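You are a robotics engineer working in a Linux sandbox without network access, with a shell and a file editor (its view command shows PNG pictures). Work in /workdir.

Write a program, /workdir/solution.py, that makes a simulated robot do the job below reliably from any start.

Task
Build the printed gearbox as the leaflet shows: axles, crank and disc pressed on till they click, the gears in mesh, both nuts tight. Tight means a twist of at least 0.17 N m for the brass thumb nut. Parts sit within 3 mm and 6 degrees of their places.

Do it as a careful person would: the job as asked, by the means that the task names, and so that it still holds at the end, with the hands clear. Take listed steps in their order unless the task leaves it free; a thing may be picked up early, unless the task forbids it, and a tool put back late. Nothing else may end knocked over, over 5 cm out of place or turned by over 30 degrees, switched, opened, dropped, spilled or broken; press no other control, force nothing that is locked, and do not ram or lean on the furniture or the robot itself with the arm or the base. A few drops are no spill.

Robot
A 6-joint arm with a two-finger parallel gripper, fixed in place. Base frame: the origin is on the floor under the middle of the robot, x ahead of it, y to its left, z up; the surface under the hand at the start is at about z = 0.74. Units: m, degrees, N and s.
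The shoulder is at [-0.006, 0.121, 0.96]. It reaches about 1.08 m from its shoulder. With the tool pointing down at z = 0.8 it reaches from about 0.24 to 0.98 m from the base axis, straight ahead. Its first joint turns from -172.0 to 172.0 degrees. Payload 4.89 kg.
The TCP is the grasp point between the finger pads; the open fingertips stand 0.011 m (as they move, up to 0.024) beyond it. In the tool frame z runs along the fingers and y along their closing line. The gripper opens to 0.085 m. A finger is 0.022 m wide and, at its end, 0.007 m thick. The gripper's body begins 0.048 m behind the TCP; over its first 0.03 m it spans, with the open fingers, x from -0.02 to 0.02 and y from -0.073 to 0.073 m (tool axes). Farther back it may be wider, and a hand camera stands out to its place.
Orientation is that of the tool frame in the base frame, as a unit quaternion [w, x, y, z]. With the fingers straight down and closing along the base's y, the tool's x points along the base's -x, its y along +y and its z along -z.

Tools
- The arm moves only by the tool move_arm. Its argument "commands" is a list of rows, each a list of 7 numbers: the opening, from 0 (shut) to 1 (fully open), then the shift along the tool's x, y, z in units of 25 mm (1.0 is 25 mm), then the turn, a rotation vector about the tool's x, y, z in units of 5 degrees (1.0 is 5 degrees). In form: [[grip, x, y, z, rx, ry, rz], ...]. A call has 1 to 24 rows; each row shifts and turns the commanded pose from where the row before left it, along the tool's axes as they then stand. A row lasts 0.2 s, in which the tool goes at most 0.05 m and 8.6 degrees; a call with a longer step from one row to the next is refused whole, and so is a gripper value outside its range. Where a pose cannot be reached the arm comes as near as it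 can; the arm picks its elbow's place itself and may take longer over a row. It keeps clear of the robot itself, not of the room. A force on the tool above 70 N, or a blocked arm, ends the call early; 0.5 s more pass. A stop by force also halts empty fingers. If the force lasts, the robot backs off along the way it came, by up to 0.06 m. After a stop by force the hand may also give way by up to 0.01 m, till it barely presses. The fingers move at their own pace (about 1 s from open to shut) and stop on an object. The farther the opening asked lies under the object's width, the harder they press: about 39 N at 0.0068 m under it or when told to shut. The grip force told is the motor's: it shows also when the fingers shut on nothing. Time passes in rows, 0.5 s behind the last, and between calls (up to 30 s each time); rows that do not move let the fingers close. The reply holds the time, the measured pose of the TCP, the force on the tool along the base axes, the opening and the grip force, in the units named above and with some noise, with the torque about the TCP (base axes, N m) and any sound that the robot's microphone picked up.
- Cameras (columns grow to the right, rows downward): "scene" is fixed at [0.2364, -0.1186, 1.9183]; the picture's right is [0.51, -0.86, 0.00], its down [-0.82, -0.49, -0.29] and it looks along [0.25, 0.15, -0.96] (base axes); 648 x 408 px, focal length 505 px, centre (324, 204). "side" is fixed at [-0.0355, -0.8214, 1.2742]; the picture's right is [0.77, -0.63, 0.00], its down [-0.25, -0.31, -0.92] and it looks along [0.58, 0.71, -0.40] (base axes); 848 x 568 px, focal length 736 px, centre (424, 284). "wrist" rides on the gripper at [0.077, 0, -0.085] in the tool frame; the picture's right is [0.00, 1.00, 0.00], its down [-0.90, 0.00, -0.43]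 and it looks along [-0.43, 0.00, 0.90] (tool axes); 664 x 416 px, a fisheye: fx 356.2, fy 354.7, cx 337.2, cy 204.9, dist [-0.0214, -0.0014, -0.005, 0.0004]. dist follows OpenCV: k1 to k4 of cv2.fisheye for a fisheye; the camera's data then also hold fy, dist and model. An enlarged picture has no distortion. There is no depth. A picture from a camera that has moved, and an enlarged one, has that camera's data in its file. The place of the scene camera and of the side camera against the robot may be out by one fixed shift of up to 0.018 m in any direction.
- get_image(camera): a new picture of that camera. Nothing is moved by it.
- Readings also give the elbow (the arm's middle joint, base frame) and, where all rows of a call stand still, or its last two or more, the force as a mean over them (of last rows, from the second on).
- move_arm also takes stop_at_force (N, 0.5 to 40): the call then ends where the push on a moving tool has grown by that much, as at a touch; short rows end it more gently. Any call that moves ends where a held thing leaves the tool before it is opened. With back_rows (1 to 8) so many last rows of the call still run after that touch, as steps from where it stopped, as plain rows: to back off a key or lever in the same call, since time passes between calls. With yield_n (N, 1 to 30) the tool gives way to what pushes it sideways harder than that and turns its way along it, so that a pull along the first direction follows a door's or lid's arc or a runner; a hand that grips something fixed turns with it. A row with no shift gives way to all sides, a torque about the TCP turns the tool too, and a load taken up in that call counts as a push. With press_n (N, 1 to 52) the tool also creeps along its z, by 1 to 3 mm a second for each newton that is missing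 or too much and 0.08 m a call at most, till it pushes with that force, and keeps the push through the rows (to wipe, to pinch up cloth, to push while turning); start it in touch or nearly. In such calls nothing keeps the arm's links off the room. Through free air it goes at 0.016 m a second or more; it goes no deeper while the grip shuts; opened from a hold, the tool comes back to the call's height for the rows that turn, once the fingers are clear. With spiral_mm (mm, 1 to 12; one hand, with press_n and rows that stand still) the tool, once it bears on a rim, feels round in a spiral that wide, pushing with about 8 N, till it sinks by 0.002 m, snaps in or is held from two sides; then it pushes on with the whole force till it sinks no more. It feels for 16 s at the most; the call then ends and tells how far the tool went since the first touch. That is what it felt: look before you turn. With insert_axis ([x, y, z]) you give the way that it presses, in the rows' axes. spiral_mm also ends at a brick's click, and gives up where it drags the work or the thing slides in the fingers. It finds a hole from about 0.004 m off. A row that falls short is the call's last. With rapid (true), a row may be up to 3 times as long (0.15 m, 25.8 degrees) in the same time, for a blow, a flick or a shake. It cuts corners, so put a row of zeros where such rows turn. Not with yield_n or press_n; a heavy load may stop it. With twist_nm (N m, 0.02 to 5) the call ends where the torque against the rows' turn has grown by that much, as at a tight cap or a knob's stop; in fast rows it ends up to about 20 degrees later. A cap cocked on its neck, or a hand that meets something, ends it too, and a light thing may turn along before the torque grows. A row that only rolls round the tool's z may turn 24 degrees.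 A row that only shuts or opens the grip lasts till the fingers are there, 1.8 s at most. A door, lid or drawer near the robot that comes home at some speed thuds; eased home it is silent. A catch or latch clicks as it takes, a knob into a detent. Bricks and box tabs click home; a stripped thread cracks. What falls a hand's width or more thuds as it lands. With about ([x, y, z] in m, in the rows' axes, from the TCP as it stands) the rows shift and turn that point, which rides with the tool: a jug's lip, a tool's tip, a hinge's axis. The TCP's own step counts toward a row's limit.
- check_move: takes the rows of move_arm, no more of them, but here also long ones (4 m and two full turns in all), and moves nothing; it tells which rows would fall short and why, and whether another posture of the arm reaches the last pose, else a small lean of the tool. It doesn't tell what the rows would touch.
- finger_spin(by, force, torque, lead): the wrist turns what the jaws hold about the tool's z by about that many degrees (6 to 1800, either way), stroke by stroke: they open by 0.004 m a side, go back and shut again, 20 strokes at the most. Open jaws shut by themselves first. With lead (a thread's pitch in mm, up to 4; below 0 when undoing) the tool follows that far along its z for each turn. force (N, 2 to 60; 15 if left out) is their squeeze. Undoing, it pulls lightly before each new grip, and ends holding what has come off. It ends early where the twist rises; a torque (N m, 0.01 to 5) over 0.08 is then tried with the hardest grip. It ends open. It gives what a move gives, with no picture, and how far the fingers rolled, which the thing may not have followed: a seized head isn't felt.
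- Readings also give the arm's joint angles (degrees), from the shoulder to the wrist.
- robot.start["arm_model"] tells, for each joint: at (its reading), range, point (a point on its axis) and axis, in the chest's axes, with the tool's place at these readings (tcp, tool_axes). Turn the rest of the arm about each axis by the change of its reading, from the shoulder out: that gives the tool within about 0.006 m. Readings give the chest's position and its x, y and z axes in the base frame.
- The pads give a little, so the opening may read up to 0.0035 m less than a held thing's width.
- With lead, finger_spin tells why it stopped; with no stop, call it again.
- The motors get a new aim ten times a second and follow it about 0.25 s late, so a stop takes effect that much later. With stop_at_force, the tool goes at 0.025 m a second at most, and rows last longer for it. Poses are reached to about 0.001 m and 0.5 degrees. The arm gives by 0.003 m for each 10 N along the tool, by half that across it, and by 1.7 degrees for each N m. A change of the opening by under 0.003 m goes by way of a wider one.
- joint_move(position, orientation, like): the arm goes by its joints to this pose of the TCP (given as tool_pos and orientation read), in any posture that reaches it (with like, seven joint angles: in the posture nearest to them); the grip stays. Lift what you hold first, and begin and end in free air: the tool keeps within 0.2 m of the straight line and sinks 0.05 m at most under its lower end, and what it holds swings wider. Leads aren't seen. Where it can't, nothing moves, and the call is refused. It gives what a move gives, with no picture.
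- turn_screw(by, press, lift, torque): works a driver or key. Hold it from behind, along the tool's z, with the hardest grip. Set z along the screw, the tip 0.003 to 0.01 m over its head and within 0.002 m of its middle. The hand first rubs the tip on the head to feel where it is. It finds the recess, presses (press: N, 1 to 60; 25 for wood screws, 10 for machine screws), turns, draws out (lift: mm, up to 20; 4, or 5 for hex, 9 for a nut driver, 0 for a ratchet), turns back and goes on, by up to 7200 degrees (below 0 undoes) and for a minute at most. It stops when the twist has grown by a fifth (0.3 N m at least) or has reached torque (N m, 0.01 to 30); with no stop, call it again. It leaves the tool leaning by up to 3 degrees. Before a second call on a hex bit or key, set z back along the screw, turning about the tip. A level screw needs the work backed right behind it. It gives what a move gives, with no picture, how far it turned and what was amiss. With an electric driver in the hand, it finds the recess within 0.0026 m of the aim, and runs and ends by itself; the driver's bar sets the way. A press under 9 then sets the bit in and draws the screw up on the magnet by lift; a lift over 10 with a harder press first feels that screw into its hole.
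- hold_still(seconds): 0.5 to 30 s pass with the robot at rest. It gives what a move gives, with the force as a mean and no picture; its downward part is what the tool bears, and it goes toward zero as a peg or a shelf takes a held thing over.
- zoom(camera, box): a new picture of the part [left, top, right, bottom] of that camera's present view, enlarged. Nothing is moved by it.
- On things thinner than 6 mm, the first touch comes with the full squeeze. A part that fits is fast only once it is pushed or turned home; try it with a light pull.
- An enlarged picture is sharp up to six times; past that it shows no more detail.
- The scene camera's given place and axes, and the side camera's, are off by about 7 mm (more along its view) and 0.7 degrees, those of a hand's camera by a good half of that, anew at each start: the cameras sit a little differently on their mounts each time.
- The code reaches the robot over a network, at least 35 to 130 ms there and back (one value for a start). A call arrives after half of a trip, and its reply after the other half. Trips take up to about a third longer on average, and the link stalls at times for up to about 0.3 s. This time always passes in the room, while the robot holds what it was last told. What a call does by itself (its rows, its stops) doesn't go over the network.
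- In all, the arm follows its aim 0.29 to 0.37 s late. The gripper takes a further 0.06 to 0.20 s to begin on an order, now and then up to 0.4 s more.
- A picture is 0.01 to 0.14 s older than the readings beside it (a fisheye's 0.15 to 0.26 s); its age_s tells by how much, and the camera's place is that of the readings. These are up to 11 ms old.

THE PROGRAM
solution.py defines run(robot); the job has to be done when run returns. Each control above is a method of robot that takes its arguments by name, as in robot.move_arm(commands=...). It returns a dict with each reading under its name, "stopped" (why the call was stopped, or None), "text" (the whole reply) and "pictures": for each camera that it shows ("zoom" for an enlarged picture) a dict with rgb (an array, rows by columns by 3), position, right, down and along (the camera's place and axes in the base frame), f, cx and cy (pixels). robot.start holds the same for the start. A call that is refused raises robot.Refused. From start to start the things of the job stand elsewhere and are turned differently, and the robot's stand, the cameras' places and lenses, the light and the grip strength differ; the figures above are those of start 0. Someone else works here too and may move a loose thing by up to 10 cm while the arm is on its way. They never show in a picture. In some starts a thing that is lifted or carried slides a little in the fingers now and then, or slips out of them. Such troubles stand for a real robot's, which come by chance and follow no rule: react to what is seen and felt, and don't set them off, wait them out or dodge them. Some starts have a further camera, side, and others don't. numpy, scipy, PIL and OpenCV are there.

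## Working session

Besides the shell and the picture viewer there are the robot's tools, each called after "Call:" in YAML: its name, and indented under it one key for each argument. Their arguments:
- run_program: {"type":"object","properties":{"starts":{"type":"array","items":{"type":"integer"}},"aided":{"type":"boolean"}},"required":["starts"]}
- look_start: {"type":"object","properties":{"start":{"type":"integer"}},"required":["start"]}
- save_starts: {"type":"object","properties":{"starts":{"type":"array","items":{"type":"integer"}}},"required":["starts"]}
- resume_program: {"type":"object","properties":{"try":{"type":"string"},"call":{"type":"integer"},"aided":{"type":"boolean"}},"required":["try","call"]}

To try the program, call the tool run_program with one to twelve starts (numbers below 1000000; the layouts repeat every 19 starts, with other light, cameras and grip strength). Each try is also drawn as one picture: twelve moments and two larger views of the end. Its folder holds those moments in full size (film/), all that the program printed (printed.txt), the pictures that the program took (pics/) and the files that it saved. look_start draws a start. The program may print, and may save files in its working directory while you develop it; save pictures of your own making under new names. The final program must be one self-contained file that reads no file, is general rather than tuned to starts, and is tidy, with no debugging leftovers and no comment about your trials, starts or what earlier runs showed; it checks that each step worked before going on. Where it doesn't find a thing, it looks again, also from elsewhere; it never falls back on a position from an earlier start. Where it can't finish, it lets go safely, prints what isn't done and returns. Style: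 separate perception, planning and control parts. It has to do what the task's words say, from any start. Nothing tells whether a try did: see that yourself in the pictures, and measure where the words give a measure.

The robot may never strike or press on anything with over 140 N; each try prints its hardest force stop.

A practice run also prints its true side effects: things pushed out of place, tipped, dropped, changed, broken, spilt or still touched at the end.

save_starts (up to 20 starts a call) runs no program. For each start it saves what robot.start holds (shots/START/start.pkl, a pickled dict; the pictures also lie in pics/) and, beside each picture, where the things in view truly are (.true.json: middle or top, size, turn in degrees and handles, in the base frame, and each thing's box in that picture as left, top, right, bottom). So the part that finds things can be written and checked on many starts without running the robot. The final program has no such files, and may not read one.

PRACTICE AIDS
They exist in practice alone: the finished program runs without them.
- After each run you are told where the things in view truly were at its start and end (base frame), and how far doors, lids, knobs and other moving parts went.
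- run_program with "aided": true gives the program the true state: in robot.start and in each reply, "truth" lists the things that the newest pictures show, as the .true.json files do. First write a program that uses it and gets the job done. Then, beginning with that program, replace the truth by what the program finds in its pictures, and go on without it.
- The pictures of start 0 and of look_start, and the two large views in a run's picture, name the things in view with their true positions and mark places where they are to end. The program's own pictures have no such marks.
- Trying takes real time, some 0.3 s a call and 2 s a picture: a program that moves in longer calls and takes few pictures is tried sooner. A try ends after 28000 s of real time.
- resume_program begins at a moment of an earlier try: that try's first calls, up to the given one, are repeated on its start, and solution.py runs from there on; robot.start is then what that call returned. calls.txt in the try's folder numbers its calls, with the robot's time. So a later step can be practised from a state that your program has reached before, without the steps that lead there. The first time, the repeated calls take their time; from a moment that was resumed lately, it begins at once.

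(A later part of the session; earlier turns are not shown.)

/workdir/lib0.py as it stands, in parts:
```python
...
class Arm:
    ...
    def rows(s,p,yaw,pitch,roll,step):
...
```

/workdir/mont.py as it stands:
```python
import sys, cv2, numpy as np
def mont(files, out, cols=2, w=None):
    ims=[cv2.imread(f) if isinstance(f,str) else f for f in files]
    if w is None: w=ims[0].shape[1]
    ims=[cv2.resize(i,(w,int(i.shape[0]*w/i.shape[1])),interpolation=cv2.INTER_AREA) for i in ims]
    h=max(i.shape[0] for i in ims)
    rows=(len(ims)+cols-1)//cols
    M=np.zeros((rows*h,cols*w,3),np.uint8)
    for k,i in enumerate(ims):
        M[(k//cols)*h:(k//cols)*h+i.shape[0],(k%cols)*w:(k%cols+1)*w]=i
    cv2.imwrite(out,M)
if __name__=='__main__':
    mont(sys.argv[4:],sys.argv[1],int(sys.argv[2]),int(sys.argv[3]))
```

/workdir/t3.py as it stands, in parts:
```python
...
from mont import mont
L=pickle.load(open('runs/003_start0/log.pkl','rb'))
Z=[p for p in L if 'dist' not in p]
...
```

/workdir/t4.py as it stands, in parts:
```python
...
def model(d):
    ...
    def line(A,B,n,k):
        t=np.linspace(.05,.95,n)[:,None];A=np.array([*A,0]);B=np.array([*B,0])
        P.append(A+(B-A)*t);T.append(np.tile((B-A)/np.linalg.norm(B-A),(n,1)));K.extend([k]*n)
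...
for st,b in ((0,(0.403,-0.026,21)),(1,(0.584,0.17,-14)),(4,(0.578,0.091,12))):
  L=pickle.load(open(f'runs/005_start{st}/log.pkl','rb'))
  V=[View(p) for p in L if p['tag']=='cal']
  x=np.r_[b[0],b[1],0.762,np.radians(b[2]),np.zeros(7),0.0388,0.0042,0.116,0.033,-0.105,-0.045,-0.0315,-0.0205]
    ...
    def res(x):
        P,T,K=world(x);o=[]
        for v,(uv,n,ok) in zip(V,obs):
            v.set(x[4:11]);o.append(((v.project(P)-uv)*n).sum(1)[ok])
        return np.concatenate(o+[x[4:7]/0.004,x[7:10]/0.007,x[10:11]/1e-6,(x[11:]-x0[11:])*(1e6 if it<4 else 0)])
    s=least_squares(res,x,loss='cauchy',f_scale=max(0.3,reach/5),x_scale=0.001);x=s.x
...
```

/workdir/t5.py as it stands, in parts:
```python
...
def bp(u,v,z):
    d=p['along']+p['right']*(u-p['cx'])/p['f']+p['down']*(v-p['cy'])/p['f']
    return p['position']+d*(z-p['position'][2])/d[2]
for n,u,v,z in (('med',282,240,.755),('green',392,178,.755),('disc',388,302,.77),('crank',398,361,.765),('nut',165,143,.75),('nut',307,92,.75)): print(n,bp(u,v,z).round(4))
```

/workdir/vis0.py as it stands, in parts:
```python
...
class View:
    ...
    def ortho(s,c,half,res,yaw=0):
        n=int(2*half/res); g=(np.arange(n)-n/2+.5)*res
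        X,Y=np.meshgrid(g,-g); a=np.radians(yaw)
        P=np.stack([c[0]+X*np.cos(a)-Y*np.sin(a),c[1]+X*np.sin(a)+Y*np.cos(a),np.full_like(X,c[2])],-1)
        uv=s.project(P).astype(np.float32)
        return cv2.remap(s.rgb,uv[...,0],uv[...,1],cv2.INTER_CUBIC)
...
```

View /workdir/v/c.png

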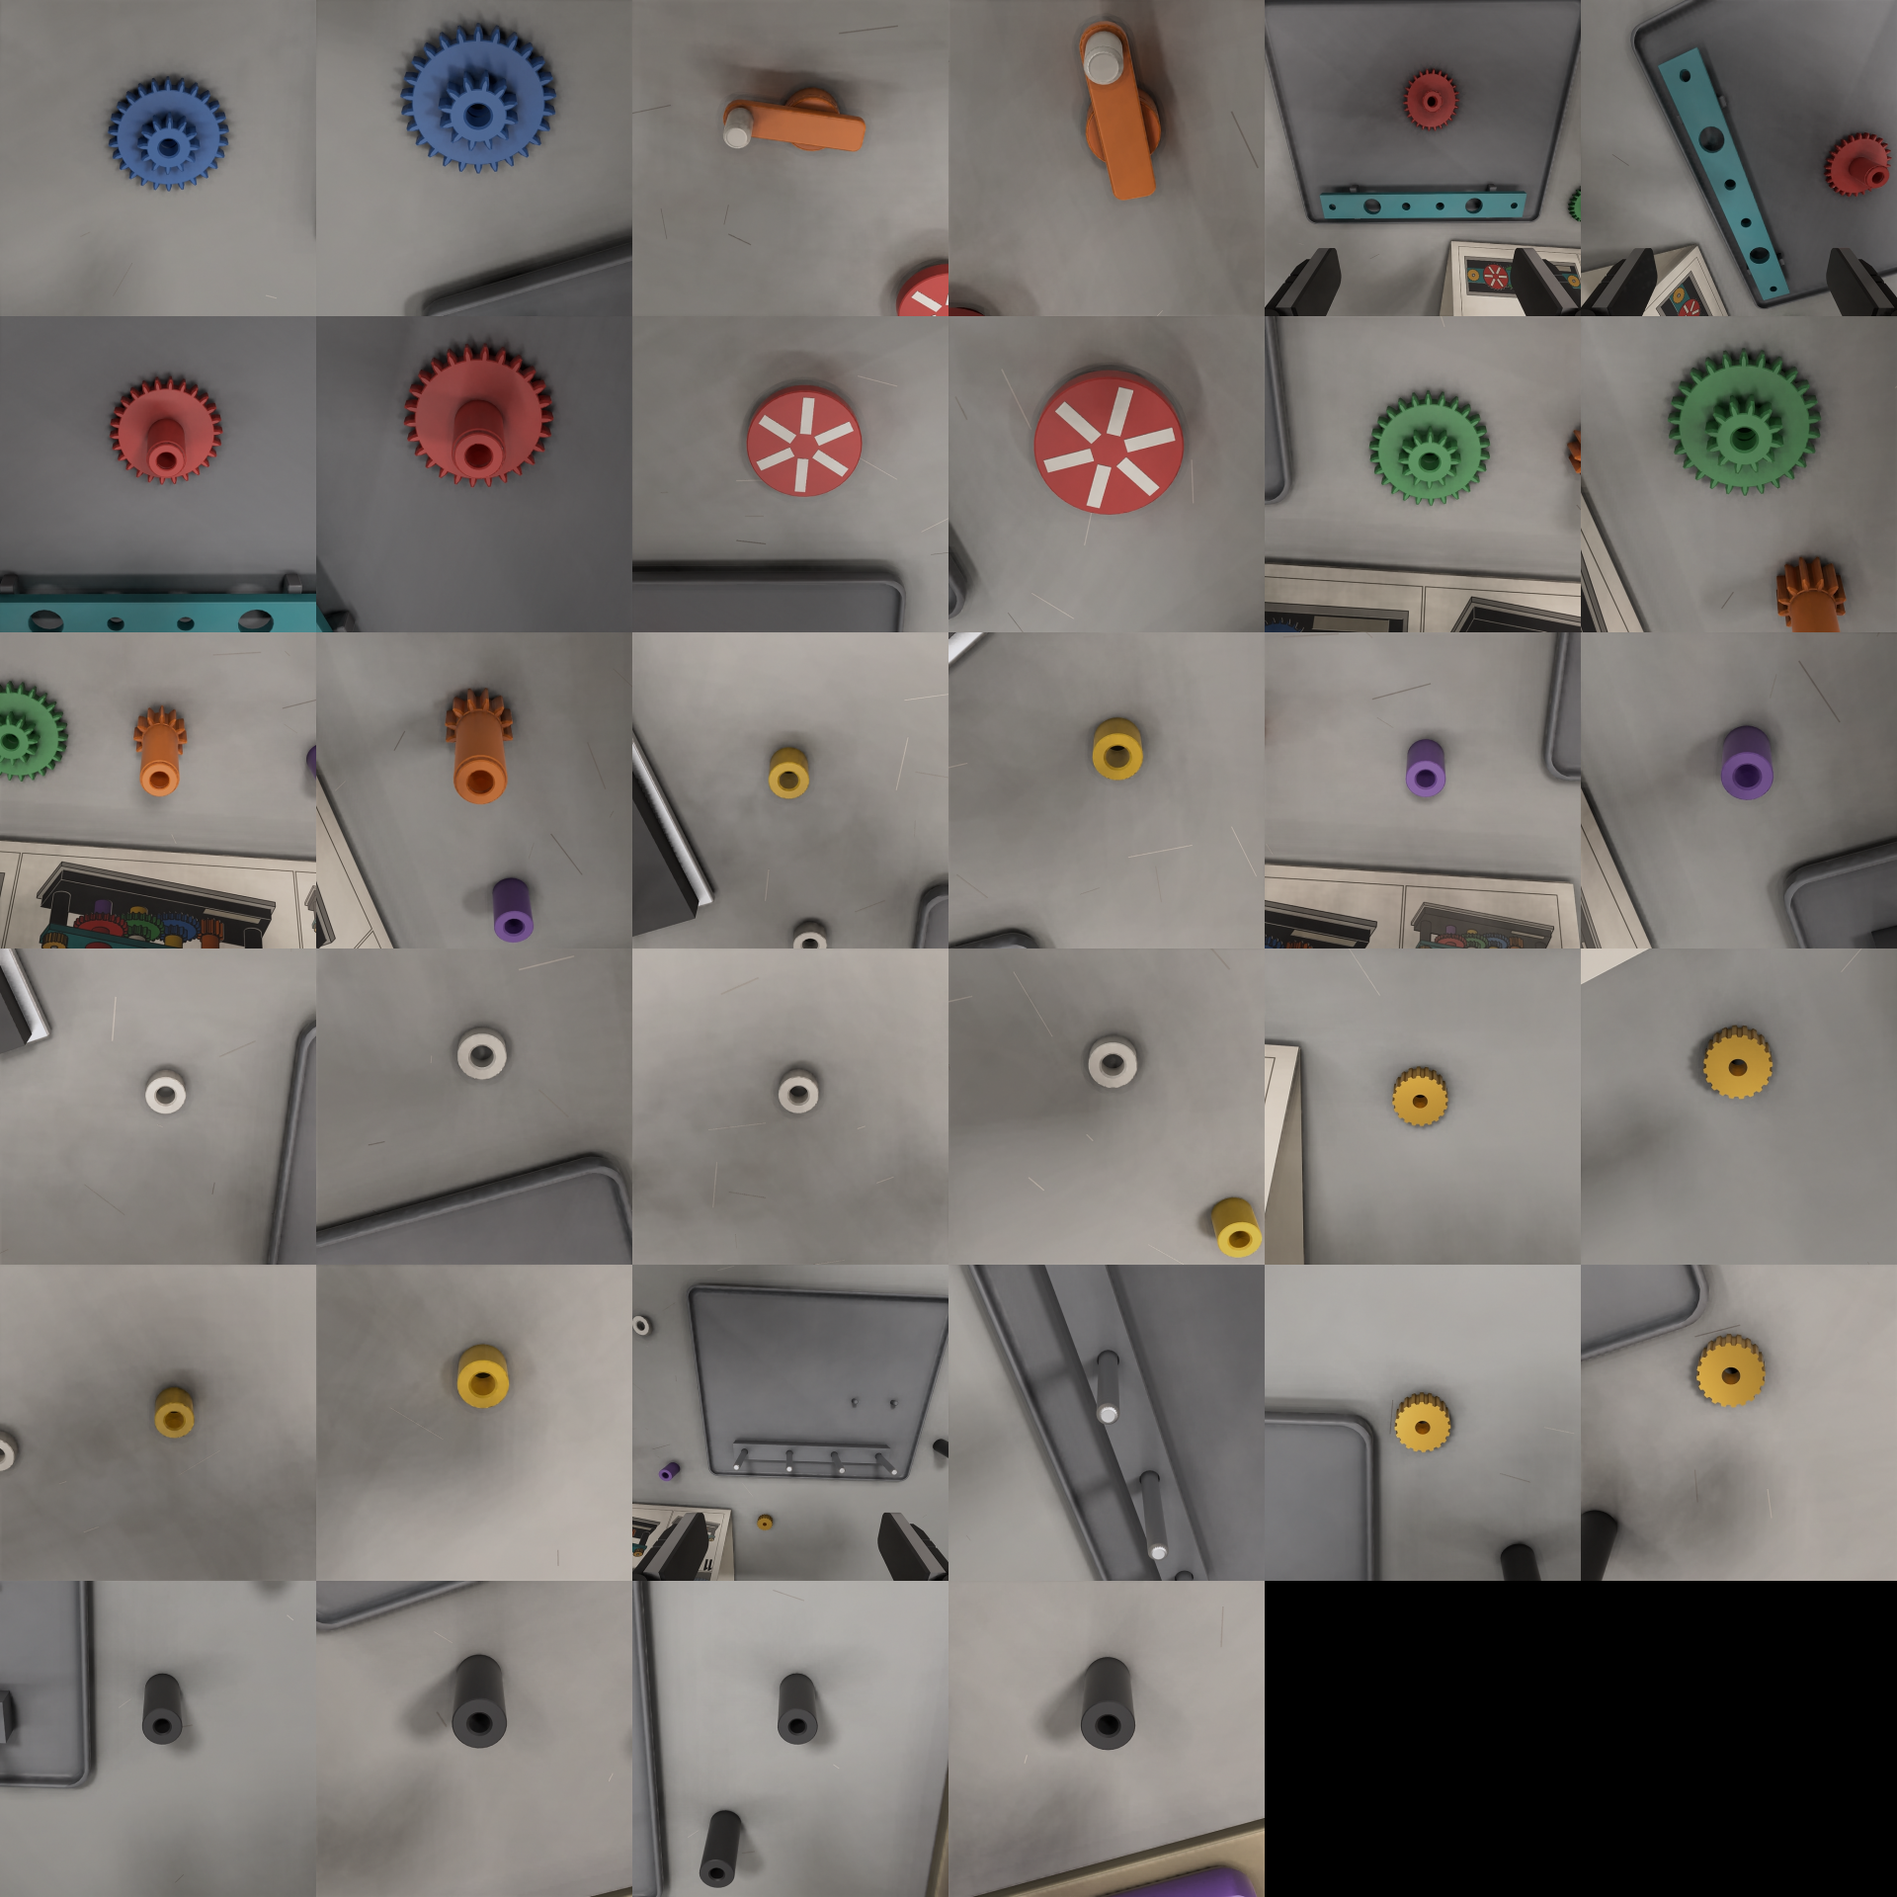

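```bash
cd /workdir && python3 - <<'EOF'
import json,glob,collections
S=collections.defaultdict(set)
for f in glob.glob('shots/*/pics/*.true.json'):
    for t in json.load(open(f))['things']: S[t['name']].add(tuple(t['size']))
print(dict(S))
EOF
sed -i "s/  V=\[View(p) for p in L if p\['tag'\]=='cal'\]/  V=[View(p) for p in L if p['tag']=='cal']+([View(p) for p in pickle.load(open('runs\/003_start0\/log.pkl','rb')) if 'dist' not in p] if st==0 else [])/; s/(1e6 if it<4 else 0)/(1e6 if it<4 or st else 0)/" t4.py; python3 t4.py | grep -v '^  '
```

```text
{'gearbox base': {(0.24, 0.08, 0.09)}, 'short spacer': {(0.018, 0.017, 0.009)}, 'medium spacer': {(0.018, 0.017, 0.018)}, 'long spacer': {(0.018, 0.017, 0.027)}, 'orange tall pinion': {(0.028, 0.028, 0.066)}, 'blue double gear': {(0.056, 0.056, 0.018)}, 'green double gear': {(0.056, 0.056, 0.018)}, 'red output gear': {(0.056, 0.056, 0.039)}, 'bridge bar': {(0.232, 0.03, 0.008)}, 'bridge pillar': {(0.018, 0.017, 0.046)}, 'steel axle': {(0.008, 0.008, 0.07)}}
0.303 [ 0.40205 -0.02573  0.76131] 20.42 t [-0.26  2.95  6.43] r [ 0.395  0.523 -0.572] [  38.72    4.15  115.71   32.89 -104.87  -44.88  -31.56  -20.53]
mount [ 76.89   0.06 -84.5 ] bias [ 0.56 -0.75  0.87] res [0.15 0.11 0.11] [0.4  0.29 0.26] [[-0.0006, 1.0, 0.0005], [-0.9026, -0.0003, -0.4305], [-0.4305, -0.0007, 0.9026]]
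0.268 [0.58429 0.16892 0.76078] -14.18 t [ -1.16  -1.49 -10.04] r [-0.16  -0.062  0.291] [  38.8    4.2  116.    33.  -105.   -45.   -31.5  -20.5]
mount [ 76.76  -0.15 -84.53] bias [-0.09  0.77  1.09] res [0.14 0.21 0.14] [0.32 0.62 0.3 ] [[0.0009, 1.0, -0.0015], [-0.9026, 0.0002, -0.4305], [-0.4305, 0.0018, 0.9026]]
0.176 [0.57835 0.0902  0.76139] 11.03 t [ -2.18   1.47 -10.79] r [-0.082  0.14  -0.859] [  38.8    4.2  116.    33.  -105.   -45.   -31.5  -20.5]
mount [ 76.45  -0.02 -83.83] bias [-0.41  0.85  0.75] res [0.13 0.16 0.15] [0.32 0.51 0.46] [[0.0002, 1.0, -0.0002], [-0.9027, 0.0001, -0.4302], [-0.4302, 0.0003, 0.9027]]
```

```bash
cd /workdir && cat > t6.py <<'EOF'
import pickle
from mont import mont
L=pickle.load(open('runs/005_start0/log.pkl','rb'))
ims=[p['rgb'][:,:,::-1].copy() for p in L if p['tag']=='fing']
mont([ims[i] for i in (1,3,4,5)],'v/c.png',4,480)
EOF
python3 t6.py
```

```text
(no output)
```

View /workdir/v/c.png

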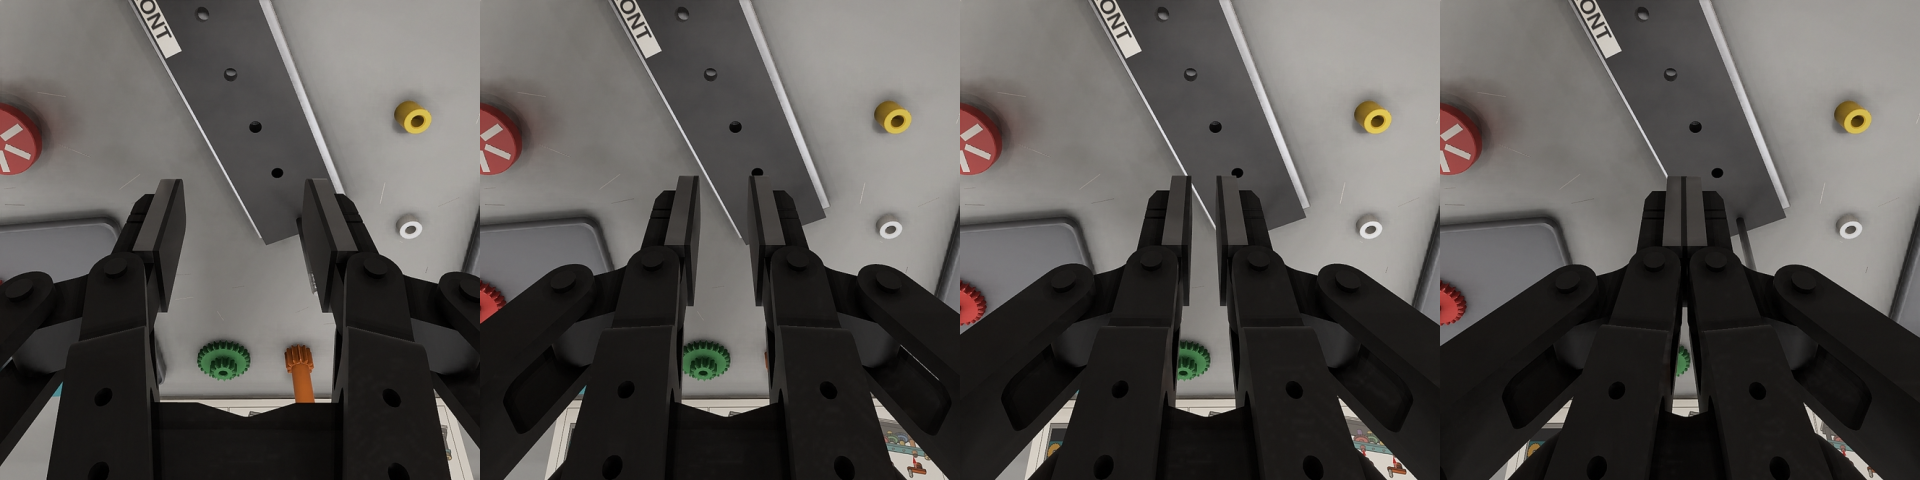

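```bash
cd /workdir && python3 - <<'EOF'
import json,glob,pickle,numpy as np
for s in range(19):
    st=pickle.load(open(f'shots/{s}/start.pkl','rb')); m=st['arm_model']
    o=np.array(m['point'][0][:2])
    T={}
    for f in glob.glob(f'shots/{s}/pics/*.true.json'):
        for t in json.load(open(f))['things']: T[(t['name'],tuple(t['centre']))]=t
    d=sorted((round(float(np.linalg.norm(np.array(c[:2])-o)),3),n) for n,c in T)
    print(s,o,np.round(np.linalg.norm(np.diff(m['point'],axis=0),axis=1),3).tolist() if s<2 else '',m['range'] if s<2 else '',d[0],[x for x in d if x[0]>0.86])
EOF
```

```text
0 [0.06 0.  ] [0.138, 0.0, 0.445, 0.392, 0.127, 0.141] [[-170.0, 170.0], [-95.0, 112.0], [0.0, 0.0], [2.0, 164.0], [-66.0, 273.0], [-170.0, 170.0], [-175.0, 175.0]] (0.344, 'gearbox base') []
1 [0.06 0.  ] [0.138, 0.0, 0.445, 0.392, 0.127, 0.141] [[-170.0, 170.0], [-95.0, 112.0], [0.0, 0.0], [2.0, 164.0], [-66.0, 273.0], [-170.0, 170.0], [-175.0, 175.0]] (0.422, 'green double gear') [(0.865, 'medium spacer'), (0.882, 'blue double gear'), (0.892, 'steel axle'), (0.961, 'long spacer'), (0.984, 'bridge pillar')]
2 [0.06 0.  ]   (0.488, 'gearbox base') [(0.973, 'medium spacer')]
3 [0.06 0.  ]   (0.426, 'short spacer') [(0.89, 'blue double gear')]
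4 [0.06 0.  ]   (0.448, 'blue double gear') [(0.953, 'medium spacer')]
5 [0.06 0.  ]   (0.504, 'red output gear') [(0.863, 'steel axle'), (0.87, 'orange tall pinion'), (0.891, 'steel axle'), (0.922, 'steel axle'), (0.988, 'short spacer')]
6 [0.06 0.  ]   (0.533, 'short spacer') [(0.903, 'orange tall pinion'), (0.914, 'bridge bar')]
7 [0.06 0.  ]   (0.356, 'red output gear') []
8 [0.06 0.  ]   (0.531, 'medium spacer') [(0.872, 'short spacer'), (0.891, 'medium spacer'), (0.902, 'bridge pillar'), (0.937, 'red output gear')]
9 [0.06 0.  ]   (0.34, 'blue double gear') []
10 [0.06 0.  ]   (0.48, 'orange tall pinion') []
11 [0.06 0.  ]   (0.42, 'gearbox base') [(0.872, 'red output gear')]
12 [0.06 0.  ]   (0.523, 'orange tall pinion') [(0.872, 'steel axle'), (0.894, 'short spacer'), (0.904, 'steel axle'), (0.973, 'bridge pillar')]
13 [0.06 0.  ]   (0.364, 'green double gear') []
14 [0.06 0.  ]   (0.466, 'green double gear') [(0.896, 'medium spacer'), (0.934, 'long spacer'), (0.938, 'bridge pillar'), (0.995, 'medium spacer')]
15 [0.06 0.  ]   (0.464, 'green double gear') [(0.881, 'blue double gear'), (0.913, 'medium spacer'), (0.966, 'short spacer')]
16 [0.06 0.  ]   (0.41, 'gearbox base') [(0.873, 'short spacer')]
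17 [0.06 0.  ]   (0.48, 'green double gear') [(0.872, 'short spacer'), (0.943, 'bridge pillar'), (1.029, 'medium spacer')]
18 [0.06 0.  ]   (0.483, 'gearbox base') []
```

```bash
cd /workdir
cat > t7.py <<'EOF'
import pickle
from vis0 import *
from mont import mont
L=pickle.load(open('runs/005_start0/log.pkl','rb')); cal=pickle.load(open('cal005.pkl','rb'))[0][4:11]
def grid(im,res,step=0.005):
    im=im[:,:,::-1].copy(); n=im.shape[0]
    for k in range(-20,21):
        u=int(round(n/2+k*step/res))
        if 0<=u<n:
            c=(0,255,255) if k else (0,0,255)
            cv2.line(im,(u,0),(u,12 if k%2==0 else 6),c);cv2.line(im,(0,u),(12 if k%2==0 else 6,u),c)
    return im
ims=[]
for i,c,h in ((13,(0.674,-0.499,.759),.032),(15,(0.674,-0.499,.759),.032),(15,(0.674,-0.499,.750),.032),(16,(0.323,-0.279,.765),.045),(18,(0.323,-0.279,.765),.045),(54,(0.666,0.395,.816),.032)):
    ims.append(grid(View(L[i],cal).ortho(c,h,2*h/640),2*h/640))
mont(ims,'v/c.png',3)
EOF
python3 t7.py
```

```text
(no output)
```

View /workdir/v/c.png

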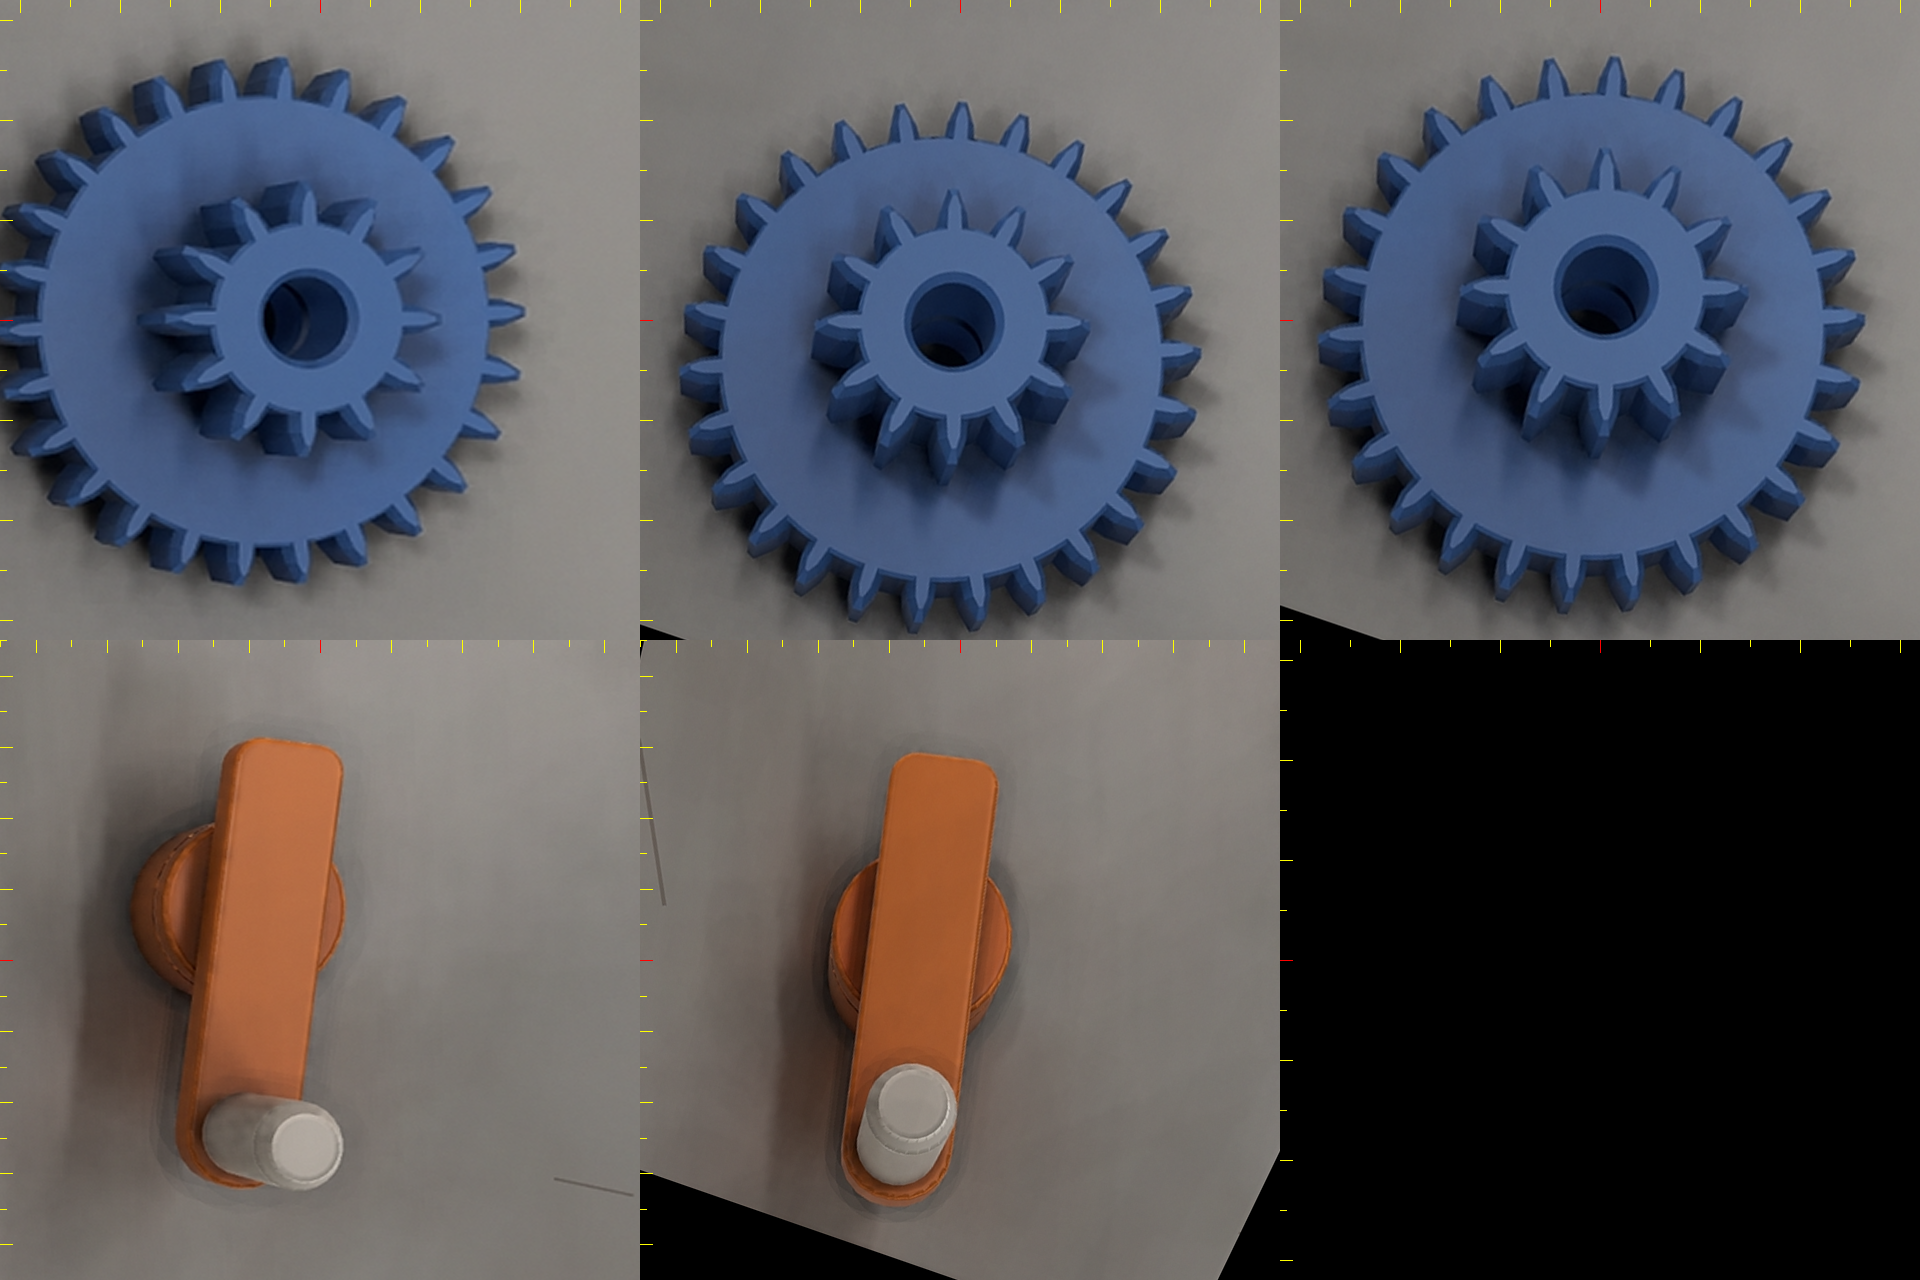

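```bash
mkdir -p /workdir/src && cd /workdir/src && cat > a_head.py <<'EOF'
"""Builds the printed gearbox in the order of its leaflet.

Geometry    solid models of the parts, the fixtures and the hand
Perception  the hand camera finds things by colour and fits the models to their edges
Planning    reach, clearance, viewpoints and grips
Control     motions of the arm, and the picking and fitting of the parts

Lengths are in metres unless they are marked MM; angles are in degrees.
"""
from dataclasses import dataclass, field
from functools import cached_property, lru_cache

import cv2
import numpy as np
from scipy.optimize import least_squares
from scipy.spatial.transform import Rotation

MM = 0.001
UP = np.array([0.0, 0.0, 1.0])
EOF
cat > b_geom.py <<'EOF'


# ======================================================================== geometry

def rotation(vector):
    """Matrix of a rotation vector given in degrees."""
    return cv2.Rodrigues(np.radians(np.asarray(vector, float)))[0]


def rotation_vector(matrix):
    return Rotation.from_matrix(matrix[:3, :3]).as_rotvec(degrees=True)


def frame(position=(0, 0, 0), yaw=0.0, axes=None):
    pose = np.eye(4)
    pose[:3, :3] = rotation(UP * yaw) if axes is None else axes
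    pose[:3, 3] = position
    return pose


def inverse(pose):
    return frame(-pose[:3, :3].T @ pose[:3, 3], axes=pose[:3, :3].T)


def apply(pose, points):
    return np.asarray(points, float) @ pose[:3, :3].T + pose[:3, 3]


def shifted(pose, offset):
    return frame(offset) @ pose


def turned(pose, vector, centre):
    """The pose turned by a rotation vector about a point."""
    turn = rotation(vector)
    return frame(centre - turn @ centre, axes=turn) @ pose


def heading(vector):
    return float(np.degrees(np.arctan2(vector[1], vector[0])))


def direction(yaw):
    return np.array([np.cos(np.radians(yaw)), np.sin(np.radians(yaw)), 0.0])


def wrap(angle, period=360.0):
    return (angle + period / 2) % period - period / 2


def tilt(pose):
    """Angle between the z axis of a pose and the vertical."""
    return float(np.degrees(np.arccos(np.clip(pose[2, 2], -1, 1))))


def length(vector):
    return np.linalg.norm(vector, axis=-1)


class Solid:
    """An upright prism between two heights; it is given in millimetres."""

    def __init__(self, half, low, high, centre=(0, 0), round_=False, drawn=True):
        self.half, self.centre = np.array(half) * MM, np.array(centre) * MM
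        self.low, self.high, self.round, self.drawn = low * MM, high * MM, round_, drawn

    def outline(self):
        """Points along the rim and their outward normals."""
        if self.round:
            angle = np.linspace(0, 2 * np.pi, int(np.clip(self.half[0] * 5000, 24, 72)), False)
            normals = np.stack([np.cos(angle), np.sin(angle)], 1)
            return self.centre + normals * self.half, normals
        points, normals = [], []
        for normal in np.array([[1, 0], [0, 1], [-1, 0], [0, -1]]):
            along = normal[::-1] * self.half
            run = np.linspace(-0.88, 0.88, int(np.clip(length(along) * 700, 4, 50)))
            points.append(self.centre + normal * self.half + run[:, None] * along)
            normals.append(np.tile(normal, (len(run), 1)))
        return np.vstack(points), np.vstack(normals).astype(float)

    def distance(self, points):
        """Horizontal distance of points from the footprint, negative inside it."""
        offset = points[..., :2] - self.centre
        if self.round:
            return length(offset) - self.half[0]
        outside = abs(offset) - self.half
        return length(np.maximum(outside, 0)) + np.minimum(outside.max(-1), 0)

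    def hides(self, points, eye, skin=0.3 * MM):
        """Which of the lines from the points to the eye pass through the solid."""
        start = points - np.r_[self.centre, (self.low + self.high) / 2]
        ray = eye - points + 1e-12
        half = np.r_[self.half, (self.high - self.low) / 2] - skin
        first, second = (-half - start) / ray, (half - start) / ray
        enter, leave = np.minimum(first, second).max(1), np.maximum(first, second).min(1)
        if self.round:
            square = (ray[:, :2] ** 2).sum(1)
            nearest = -(start[:, :2] * ray[:, :2]).sum(1) / square
            spread = nearest ** 2 - ((start[:, :2] ** 2).sum(1) - half[0] ** 2) / square
            chord = np.sqrt(np.maximum(spread, 0))
            enter, leave = np.maximum(enter, nearest - chord), np.minimum(leave, nearest + chord)
        return np.maximum(enter, 0) < np.minimum(leave, 1)


def cylinder(radius, low, high, centre=(0, 0), drawn=True):
    return Solid((radius, radius), low, high, centre, True, drawn)


def block(half_x, half_y, low, high, centre=(0, 0), drawn=True):
    return Solid((half_x, half_y), low, high, centre, False, drawn)


class Cog(Solid):
    """A toothed wheel of module 2 with a tooth on the x axis."""

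    def __init__(self, teeth, low, high):
        super().__init__((teeth - 2.5,) * 2, low, high, round_=True)
        self.teeth = teeth

    def outline(self):
        root = self.half[0] / MM
        flank = [(root + 1.5, 1.2, 0.1, 1), (root + 3.3, 0.85, 0.3, 0.95)]
        tooth = np.array(flank + [(x, -y, nx, -ny) for x, y, nx, ny in flank] + [(root + 4.5, 0, 1, 0)])
        pitch = 360 / self.teeth
        gap = direction(pitch / 2)[:2]
        tooth = np.vstack([tooth, np.r_[gap * root, gap]])
        turns = [rotation(UP * pitch * k)[:2, :2].T for k in range(self.teeth)]
        return np.vstack([tooth[:, :2] @ t for t in turns]) * MM, np.vstack([tooth[:, 2:] @ t for t in turns])

    def distance(self, points):
        return super().distance(points) - 4.5 * MM


@dataclass(eq=False)
class Model:
    """The shape of a thing: solids, and outlines (holes, prints) marked on their faces."""
    name: str
    colour: str
    solids: list
    marks: list = field(default_factory=list)    # (solid, height in mm, +1 on an upper face or -1 on a lower one)
    period: float = 0.0                          # the turn after which it looks the same; 0 if it is round

    @cached_property
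    def height(self):
        return max(solid.high for solid in self.solids)

    @cached_property
    def radius(self):
        return max(length(solid.outline()[0]).max() for solid in self.solids)

    @cached_property
    def rims(self):
        """All rims as rows of: point, outward normal, facing, and whether a wall starts there."""
        rims = [(s, z, facing, 1) for s in self.solids if s.drawn for z, facing in ((s.high, 1), (s.low, -1))]
        rims += [(s, z * MM, facing, 0) for s, z, facing in self.marks]
        rows = []
        for solid, z, facing, walled in rims:
            points, normals = solid.outline()
            one = np.ones((len(points), 1))
            rows.append(np.hstack([points, one * z, normals, one * 0, one * facing, one * walled]))
        return np.vstack(rows)

    def edges(self, eye):
        """Points, tangents and weights of the edges that face an eye given in the model's frame."""
        points, normals, facing, walled = self.rims[:, :3], self.rims[:, 3:6], self.rims[:, 6], self.rims[:, 7] > 0
        face = (eye[2] - points[:, 2]) * facing > 0
        wall = (((eye - points) * normals).sum(1) > 0) & walled
        shown = face | wall
        found = [(points[shown], np.cross(UP, normals[shown]), np.where(face & wall, 0.3, 1.0)[shown])]
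        for solid in self.solids:
            away = eye[:2] - solid.centre
            if solid.round and solid.drawn and not isinstance(solid, Cog) and length(away) > 1.5 * solid.half[0]:
                spread = np.degrees(np.arccos(solid.half[0] / length(away)))
                count = int((solid.high - solid.low) * min(1.0, length(away) / abs(eye[2] - solid.high)) / (1.5 * MM))
                heights = np.linspace(solid.low, solid.high, count + 2)[1:-1]
                for side in (-spread, spread):
                    foot = np.r_[solid.centre, 0] + direction(heading(away) + side) * solid.half[0]
                    found.append((foot + heights[:, None] * UP, np.tile(UP, (count, 1)), np.ones(count)))
        return [np.concatenate(column) for column in zip(*found)]


@dataclass(eq=False)
class Thing:
    """A model at a pose."""
    model: Model
    pose: np.ndarray
    match: float = 0.0

    @property
    def position(self):
        return self.pose[:3, 3]

    @property
    def middle(self):
        return apply(self.pose, UP * self.model.height / 2)

    def at(self, pose):
        return Thing(self.model, pose, self.match)

    def hides(self, points, eye):
        back = inverse(self.pose)
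        points, eye = apply(back, points), apply(back, eye)
        return np.any([solid.hides(points, eye) for solid in self.model.solids], axis=0)
EOF
cat > c_view.py <<'EOF'


# ======================================================================== perception

CAMERA_ON_TOOL = frame((0.0768, 0, -0.0844), axes=np.array([[0, -0.9026, -0.4305], [1, 0, 0], [0, -0.4305, 0.9026]]))


def mount_error(numbers):
    return frame(numbers[:3], axes=rotation(numbers[3:]))


class View:
    """A picture with its camera; `blockers` are things that may hide what is looked for."""

    def __init__(self, picture, mount=np.eye(4), blockers=()):
        self.rgb = picture["rgb"]
        left, _, right = np.linalg.svd(np.array([picture["right"], picture["down"], picture["along"]], float).T)
        self.stated = frame(picture["position"], axes=left @ right)
        self.focal = np.array([picture["f"], picture.get("fy", picture["f"])])
        self.centre = np.array([picture["cx"], picture["cy"]]) - 0.5
        self.fisheye = picture.get("dist")
        self.size = np.array(self.rgb.shape[1::-1])
        self.blockers = list(blockers)
        self.contrasts = {}
        self.remount(mount)

    def remount(self, mount):
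        self.pose = self.stated @ mount
        self.eye = self.pose[:3, 3]

    def bend(self, angle):
        return angle * np.polyval([*self.fisheye[::-1], 1], angle * angle)

    def project(self, points):
        local = (points - self.eye) @ self.pose[:3, :3]
        if self.fisheye is None:
            scale = 1 / np.maximum(local[..., 2], 1e-4)
        else:
            across = np.hypot(local[..., 0], local[..., 1]) + 1e-9
            scale = self.bend(np.minimum(np.arctan2(across, local[..., 2]), 1.5)) / across
        return local[..., :2] * scale[..., None] * self.focal + self.centre

    def at_height(self, pixels, z):
        """Where the rays through the pixels meet the level z."""
        flat = (np.asarray(pixels, float) - self.centre) / self.focal
        if self.fisheye is not None:
            bent = length(flat)[..., None] + 1e-9
            angles = np.linspace(0, 1.4, 200)
            flat = flat / bent * np.tan(np.interp(bent, self.bend(angles), angles))
        rays = np.concatenate([flat, np.ones_like(flat[..., :1])], -1) @ self.pose[:3, :3].T
        return self.eye + rays * (z - self.eye[2]) / np.minimum(rays[..., 2:], -1e-3)

    def pixel(self, point):
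        """The length that one pixel covers at a point."""
        return length(point - self.eye) / self.focal[0]

    def covers(self, pixels, border=3):
        return ((pixels > border) & (pixels < self.size - 1 - border)).all(-1)

    @cached_property
    def balanced(self):
        """The picture with its colour cast taken out."""
        image = cv2.GaussianBlur(self.rgb.astype(np.float32), (0, 0), 0.8)
        some = image[::6, ::6].reshape(-1, 3) + 1
        grey = some[(some.min(1) > 0.78 * some.max(1)) & (some.min(1) > 35)]
        cast = np.median(grey / grey.mean(1, keepdims=True), axis=0) if len(grey) > 50 else np.ones(3)
        return image / cast.astype(np.float32)

    @cached_property
    def features(self):
        """Brightness and two colour differences, all free of the exposure."""
        red, green, blue = cv2.split(self.balanced)
        level = (red + green + blue) / 3 + 20
        return cv2.merge([np.log(level), (red - green) / level, ((red + green) / 2 - blue) / level])

    def sample(self, image, pixels):
        return cv2.remap(image, pixels.astype(np.float32), None, cv2.INTER_LINEAR, borderMode=cv2.BORDER_REPLICATE)

    def contrast(self, level):
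        """Edge strength (0 to 1) in eight directions, in a picture reduced by 2 ** level."""
        if level not in self.contrasts:
            image = self.features
            for _ in range(level):
                image = cv2.pyrDown(image)
            across, down = cv2.Sobel(image, -1, 1, 0) / 4, cv2.Sobel(image, -1, 0, 1) / 4
            xx, xy, yy = (across * across).sum(2), (across * down).sum(2), (down * down).sum(2)
            strength = np.sqrt(xx + yy)
            strength /= strength + 0.08
            angle = np.arctan2(2 * xy, xx - yy)
            self.contrasts[level] = np.stack([strength * np.maximum(np.cos(angle - k * np.pi / 4), 0) for k in range(8)])
        return self.contrasts[level]

    def edges(self, thing, border=3):
        """The edges of a thing that show: points, their pixels, normals in the picture and weights."""
        points, tangents, weights = thing.model.edges(apply(inverse(thing.pose), self.eye))
        points, tangents = apply(thing.pose, points), tangents @ thing.pose[:3, :3].T
        pixels = self.project(points)
        shown = self.covers(pixels, border) & ~thing.hides(points, self.eye)
        for blocker in self.blockers:
            if shown.any():
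                shown[shown] = ~blocker.hides(points[shown], self.eye)
        points, pixels = points[shown], pixels[shown]
        along = self.project(points + tangents[shown] * 1e-4) - pixels
        normals = along[:, ::-1] * [1, -1] / (length(along)[:, None] + 1e-12)
        return points, pixels, normals, weights[shown]

    def nearest_edges(self, pixels, normals, reach):
        """For each pixel, the offset along its normal to the likeliest edge within reach, and its contrast."""
        steps = np.arange(-np.ceil(reach) - 1.5, np.ceil(reach) + 1.6, 0.5)
        profile = self.sample(self.features, pixels[:, None] + normals[:, None] * steps[:, None])
        slope = length(profile[:, 4:] - profile[:, :-4])
        before, peak, after = slope[:, :-2], slope[:, 1:-1], slope[:, 2:]
        steps = steps[3:-3]
        merit = np.where((peak >= before) & (peak >= after), peak, 0)
        best = (merit / (merit + 0.15) * np.exp(-0.7 * (steps / reach) ** 2)).argmax(1)
        pick = np.arange(len(best)), best
        curve = np.minimum(before[pick] - 2 * peak[pick] + after[pick], -1e-6)
        return steps[best] + 0.25 * np.clip((before[pick] - after[pick]) / curve, -2, 2), merit[pick]


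def certainty(contrast):
    return np.clip((contrast - 0.015) / 0.05, 0, 1)


def sweep(views, thing, offsets, step):
    """How well the thing's edges meet edges in the pictures when it is shifted by each offset."""
    total, weight = np.zeros(len(offsets)), 1e-9
    for view in views:
        points, pixels, normals, weights = view.edges(thing)
        if len(points) < 8:
            continue
        some = np.unique(np.linspace(0, len(points) - 1, 110).astype(int))
        level = int(np.clip(np.round(np.log2(step / view.pixel(points[len(points) // 2]) / 1.2)), 0, 4))
        contrast = view.contrast(level)
        planes = np.round(np.arctan2(normals[some, 1], normals[some, 0]) * 8 / np.pi).astype(int) % 8
        where = np.round(view.project(points[some] + offsets[:, None]) / 2 ** level).astype(int)
        columns, rows = where[..., 0].clip(0, contrast.shape[2] - 1), where[..., 1].clip(0, contrast.shape[1] - 1)
        total += contrast[planes, rows, columns] @ weights[some] * len(points) / len(some)
        weight += weights.sum()
    return total / weight


def grid(reach, step, axes=((1, 0, 0), (0, 1, 0))):
    """Offsets that fill a disc in the plane of two axes."""
    run = np.arange(-np.ceil(reach / step), np.ceil(reach / step) + 0.5) * step
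    flat = np.stack(np.meshgrid(run, run), -1).reshape(-1, 2)
    return flat[length(flat) <= reach + step / 2] @ np.array(axes, float)


def search(views, things, offsets, step):
    """The best of several trial poses, each shifted by all the offsets."""
    best = None
    for thing in things:
        scores = sweep(views, thing, offsets, step)
        if best is None or scores.max() > best.match:
            best = Thing(thing.model, shifted(thing.pose, offsets[scores.argmax()]), scores.max())
    return best


def refine(views, thing, freedom, reach=2 * MM, axes=np.eye(3)):
    """Fits a thing to the edges near it. `freedom` gives the expected shift (mm) and turn about `axes`."""
    scale = np.array(freedom, float) * np.r_[[MM] * 3, [np.pi / 180] * 3]
    moved = np.zeros(6)
    for share in (1, 1, 0.6, 0.4, 0.25, 0.15, 0.15):
        rows, errors, weights, widths = [np.zeros((0, 6))], [[]], [[]], [[]]
        for view in views:
            points, pixels, normals, weight = view.edges(thing)
            if len(points) < 4:
                continue
            span = max(2.0, reach * share / view.pixel(thing.middle))
            offset, contrast = view.nearest_edges(pixels, normals, span)
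            pull = np.stack([((view.project(points + axis * 1e-5) - pixels) * normals).sum(1) for axis in axes.T], 1) * 1e5
            rows.append(np.hstack([pull, np.cross((points - thing.middle) @ axes, pull)]) * scale)
            errors.append(offset)
            weights.append(weight * certainty(contrast) * 0.3)
            widths.append(np.full(len(offset), span / 2.5))
        rows, errors, weights, widths = map(np.concatenate, (rows, errors, weights, widths))
        step = np.zeros(6)
        for _ in range(4):
            trust = weights / (1 + ((errors - rows @ step) / widths) ** 2) / widths ** 2
            step = np.linalg.solve(rows.T @ (rows * trust[:, None]) + np.eye(6), rows.T @ (errors * trust) - moved)
        moved += step
        step *= scale
        thing = thing.at(shifted(turned(thing.pose, axes @ np.degrees(step[3:]), thing.middle), axes @ step[:3]))
    thing.match = agreement(views, thing)
    return thing


def agreement(views, thing, slack=0.35 * MM):
    """The share of the thing's visible edges that the pictures show in their places."""
    met, total = 0.0, 3.0
    for view in views:
        _, pixels, normals, weights = view.edges(thing)
        if len(pixels):
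            span = max(1.2, slack / view.pixel(thing.middle))
            offset, contrast = view.nearest_edges(pixels, normals, span)
            _, lengthwise = view.nearest_edges(pixels, normals[:, ::-1] * [1, -1], 0.5)
            met += (weights * certainty(contrast) * (abs(offset) <= span) * (contrast > lengthwise)).sum()
            total += weights.sum()
    return met / total
EOF
cd .. && cat > dev.py <<'EOF'
import pickle, glob, cv2, numpy as np
from mont import mont
np.set_printoptions(suppress=True,linewidth=200,precision=4)
def load(*names):
    g={}
    exec(compile(''.join(open(f'/workdir/src/{n}.py').read() for n in names),'all','exec'),g); return g
def overlay(view,things,crop=None,size=640):
    im=view.rgb[:,:,::-1].copy()
    E=[view.edges(t) for t in things]
    px=np.vstack([e[1] for e in E]+[np.zeros((0,2))]); w=np.concatenate([e[3] for e in E]+[[]])
    lo=np.zeros(2); k=1.0
    if crop and len(px):
        c=(px.min(0)+px.max(0))/2; h=np.ptp(px,axis=0).max()/2*crop; lo=c-h; k=size/(2*h)
        im=cv2.warpAffine(im,np.array([[k,0,-lo[0]*k],[0,k,-lo[1]*k]]),(size,size),flags=cv2.INTER_CUBIC)
    for p,ww in zip((px-lo)*k,w): cv2.circle(im,(int(p[0]*16),int(p[1]*16)),14,(0,255,0) if ww>.5 else (255,255,0),-1,cv2.LINE_AA,4)
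    return im
EOF
cat > t8.py <<'EOF'
from dev import *
globals().update(load('a_head','b_geom','c_view'))
PITCH=38.8
BASE=Model('base','black',[block(116,33,-14,0),],[(cylinder(4.2,0,0,((k-1.5)*PITCH,0)),0,1) for k in range(4)]+[(block(30,5.5,0,0,(-75,-26)),0,1)],360)
def calib(V,base,mount=np.zeros(6),fs=False):
    x=np.r_[base.position,heading(base.pose[:,0]),mount,0]
    f0=[v.focal.copy() for v in V]
    def put(x):
        for v,f in zip(V,f0): v.remount(mount_error(x[4:10])); v.focal=f*(1+x[10])
        return base.at(frame(x[:3],x[3]))
    for reach in (14,10,6,4,2,2,2):
        b=put(x);obs=[]
        for v in V:
            P,px,n,w=v.edges(b);o,c=v.nearest_edges(px,n,reach)
            obs.append((apply(inverse(b.pose),P),px+n*o[:,None],n,(w>.5)*certainty(c)))
        def res(x):
            b=put(x)
            return np.concatenate([((v.project(apply(b.pose,P))-px)*n).sum(1)*w for v,(P,px,n,w) in zip(V,obs)]+[x[4:7]/0.005,x[7:10]/0.4,x[10:]/(0.01 if fs else 1e-6)])
        s=least_squares(res,x,loss='cauchy',f_scale=max(.3,reach/5),x_scale=np.r_[[1e-3]*3,.1,[1e-3]*3,[.1]*3,1e-3]);x=s.x
    b=put(x)
    print(x[:4],x[4:7]*1000,x[7:],np.median(abs(s.fun[s.fun!=0])))
    print('  per view',[np.round((refine([v],b,[5,5,0,0,0,0],1*MM).position-b.position)[:2]*1000,2).tolist() for v in V])
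    return x
if __name__=='__main__':
  out={}
  for st,b in ((0,(0.403,-0.026,21)),(1,(0.584,0.17,-14)),(4,(0.578,0.091,12))):
    L=pickle.load(open(f'runs/005_start{st}/log.pkl','rb'))
    P=[p for p in L if p['tag']=='cal']+([p for p in pickle.load(open('runs/003_start0/log.pkl','rb')) if 'dist' not in p] if st==0 else [])
    base=Thing(BASE,frame((b[0],b[1],.761),b[2]))
    for fs in (0,1):
        x=calib([View(p) for p in P],base,fs=fs)
        if not fs: out[st]=x
  pickle.dump(out,open('cal005.pkl','wb'))
EOF
python3 t8.py
```

```text
[ 0.4021 -0.0258  0.7613 20.671 ] [-0.4546  2.7478  5.6257] [-0.4215 -0.4836  0.3681 -0.    ] 0.33377240488579285
  per view [[-0.43, -0.17], [0.06, 0.37], [-0.14, -0.11], [0.08, -0.15], [0.13, -0.07], [-0.02, -0.23], [-0.06, -0.2], [-0.12, -0.03], [-0.02, 0.12], [0.0, 0.08], [0.1, -0.0], [0.07, 0.08], [0.03, 0.02]]
[ 0.4021 -0.0258  0.7613 20.7832] [-0.6344  2.6818  6.6266] [-0.4397 -0.4267  0.2654 -0.0041] 0.3398624880052024
  per view [[-0.34, -0.15], [0.07, 0.37], [-0.12, -0.1], [0.07, -0.16], [0.14, -0.05], [0.02, -0.22], [-0.05, -0.18], [-0.1, -0.02], [-0.02, 0.14], [0.0, 0.07], [0.09, 0.02], [0.05, 0.07], [0.0, 0.02]]
[  0.5843   0.1689   0.7607 -13.8351] [ -1.2593  -1.4326 -10.3267] [ 0.2154  0.0794 -0.6199 -0.    ] 0.3978734975295535
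  per view [[-0.1, 0.15], [0.03, -0.16], [-0.13, -0.0], [0.07, 0.06], [0.0, 0.04], [0.14, -0.01]]
[  0.5843   0.1689   0.7611 -14.3312] [-1.3602 -1.4708 -7.3854] [ 0.2029  0.0098 -0.122  -0.013 ] 0.3726651898482459
  per view [[-0.04, 0.09], [0.05, -0.13], [-0.18, -0.0], [0.08, 0.07], [-0.02, 0.07], [0.14, -0.03]]
[ 0.5783  0.0902  0.7613 11.282 ] [ -2.4017   1.5407 -10.9837] [ 0.1438 -0.1144  0.6256 -0.    ] 0.25818693766622447
  per view [[-0.02, -0.04], [-0.01, 0.03], [-0.15, -0.09], [0.14, 0.08], [-0.0, 0.03], [0.22, 0.03]]
[ 0.5783  0.0902  0.7613 11.3314] [ -2.4098   1.4783 -10.3866] [ 0.1289 -0.1044  0.5739 -0.0025] 0.2599742781642298
  per view [[-0.0, -0.03], [-0.0, 0.03], [-0.16, -0.09], [0.14, 0.08], [-0.02, 0.03], [0.23, 0.03]]
```

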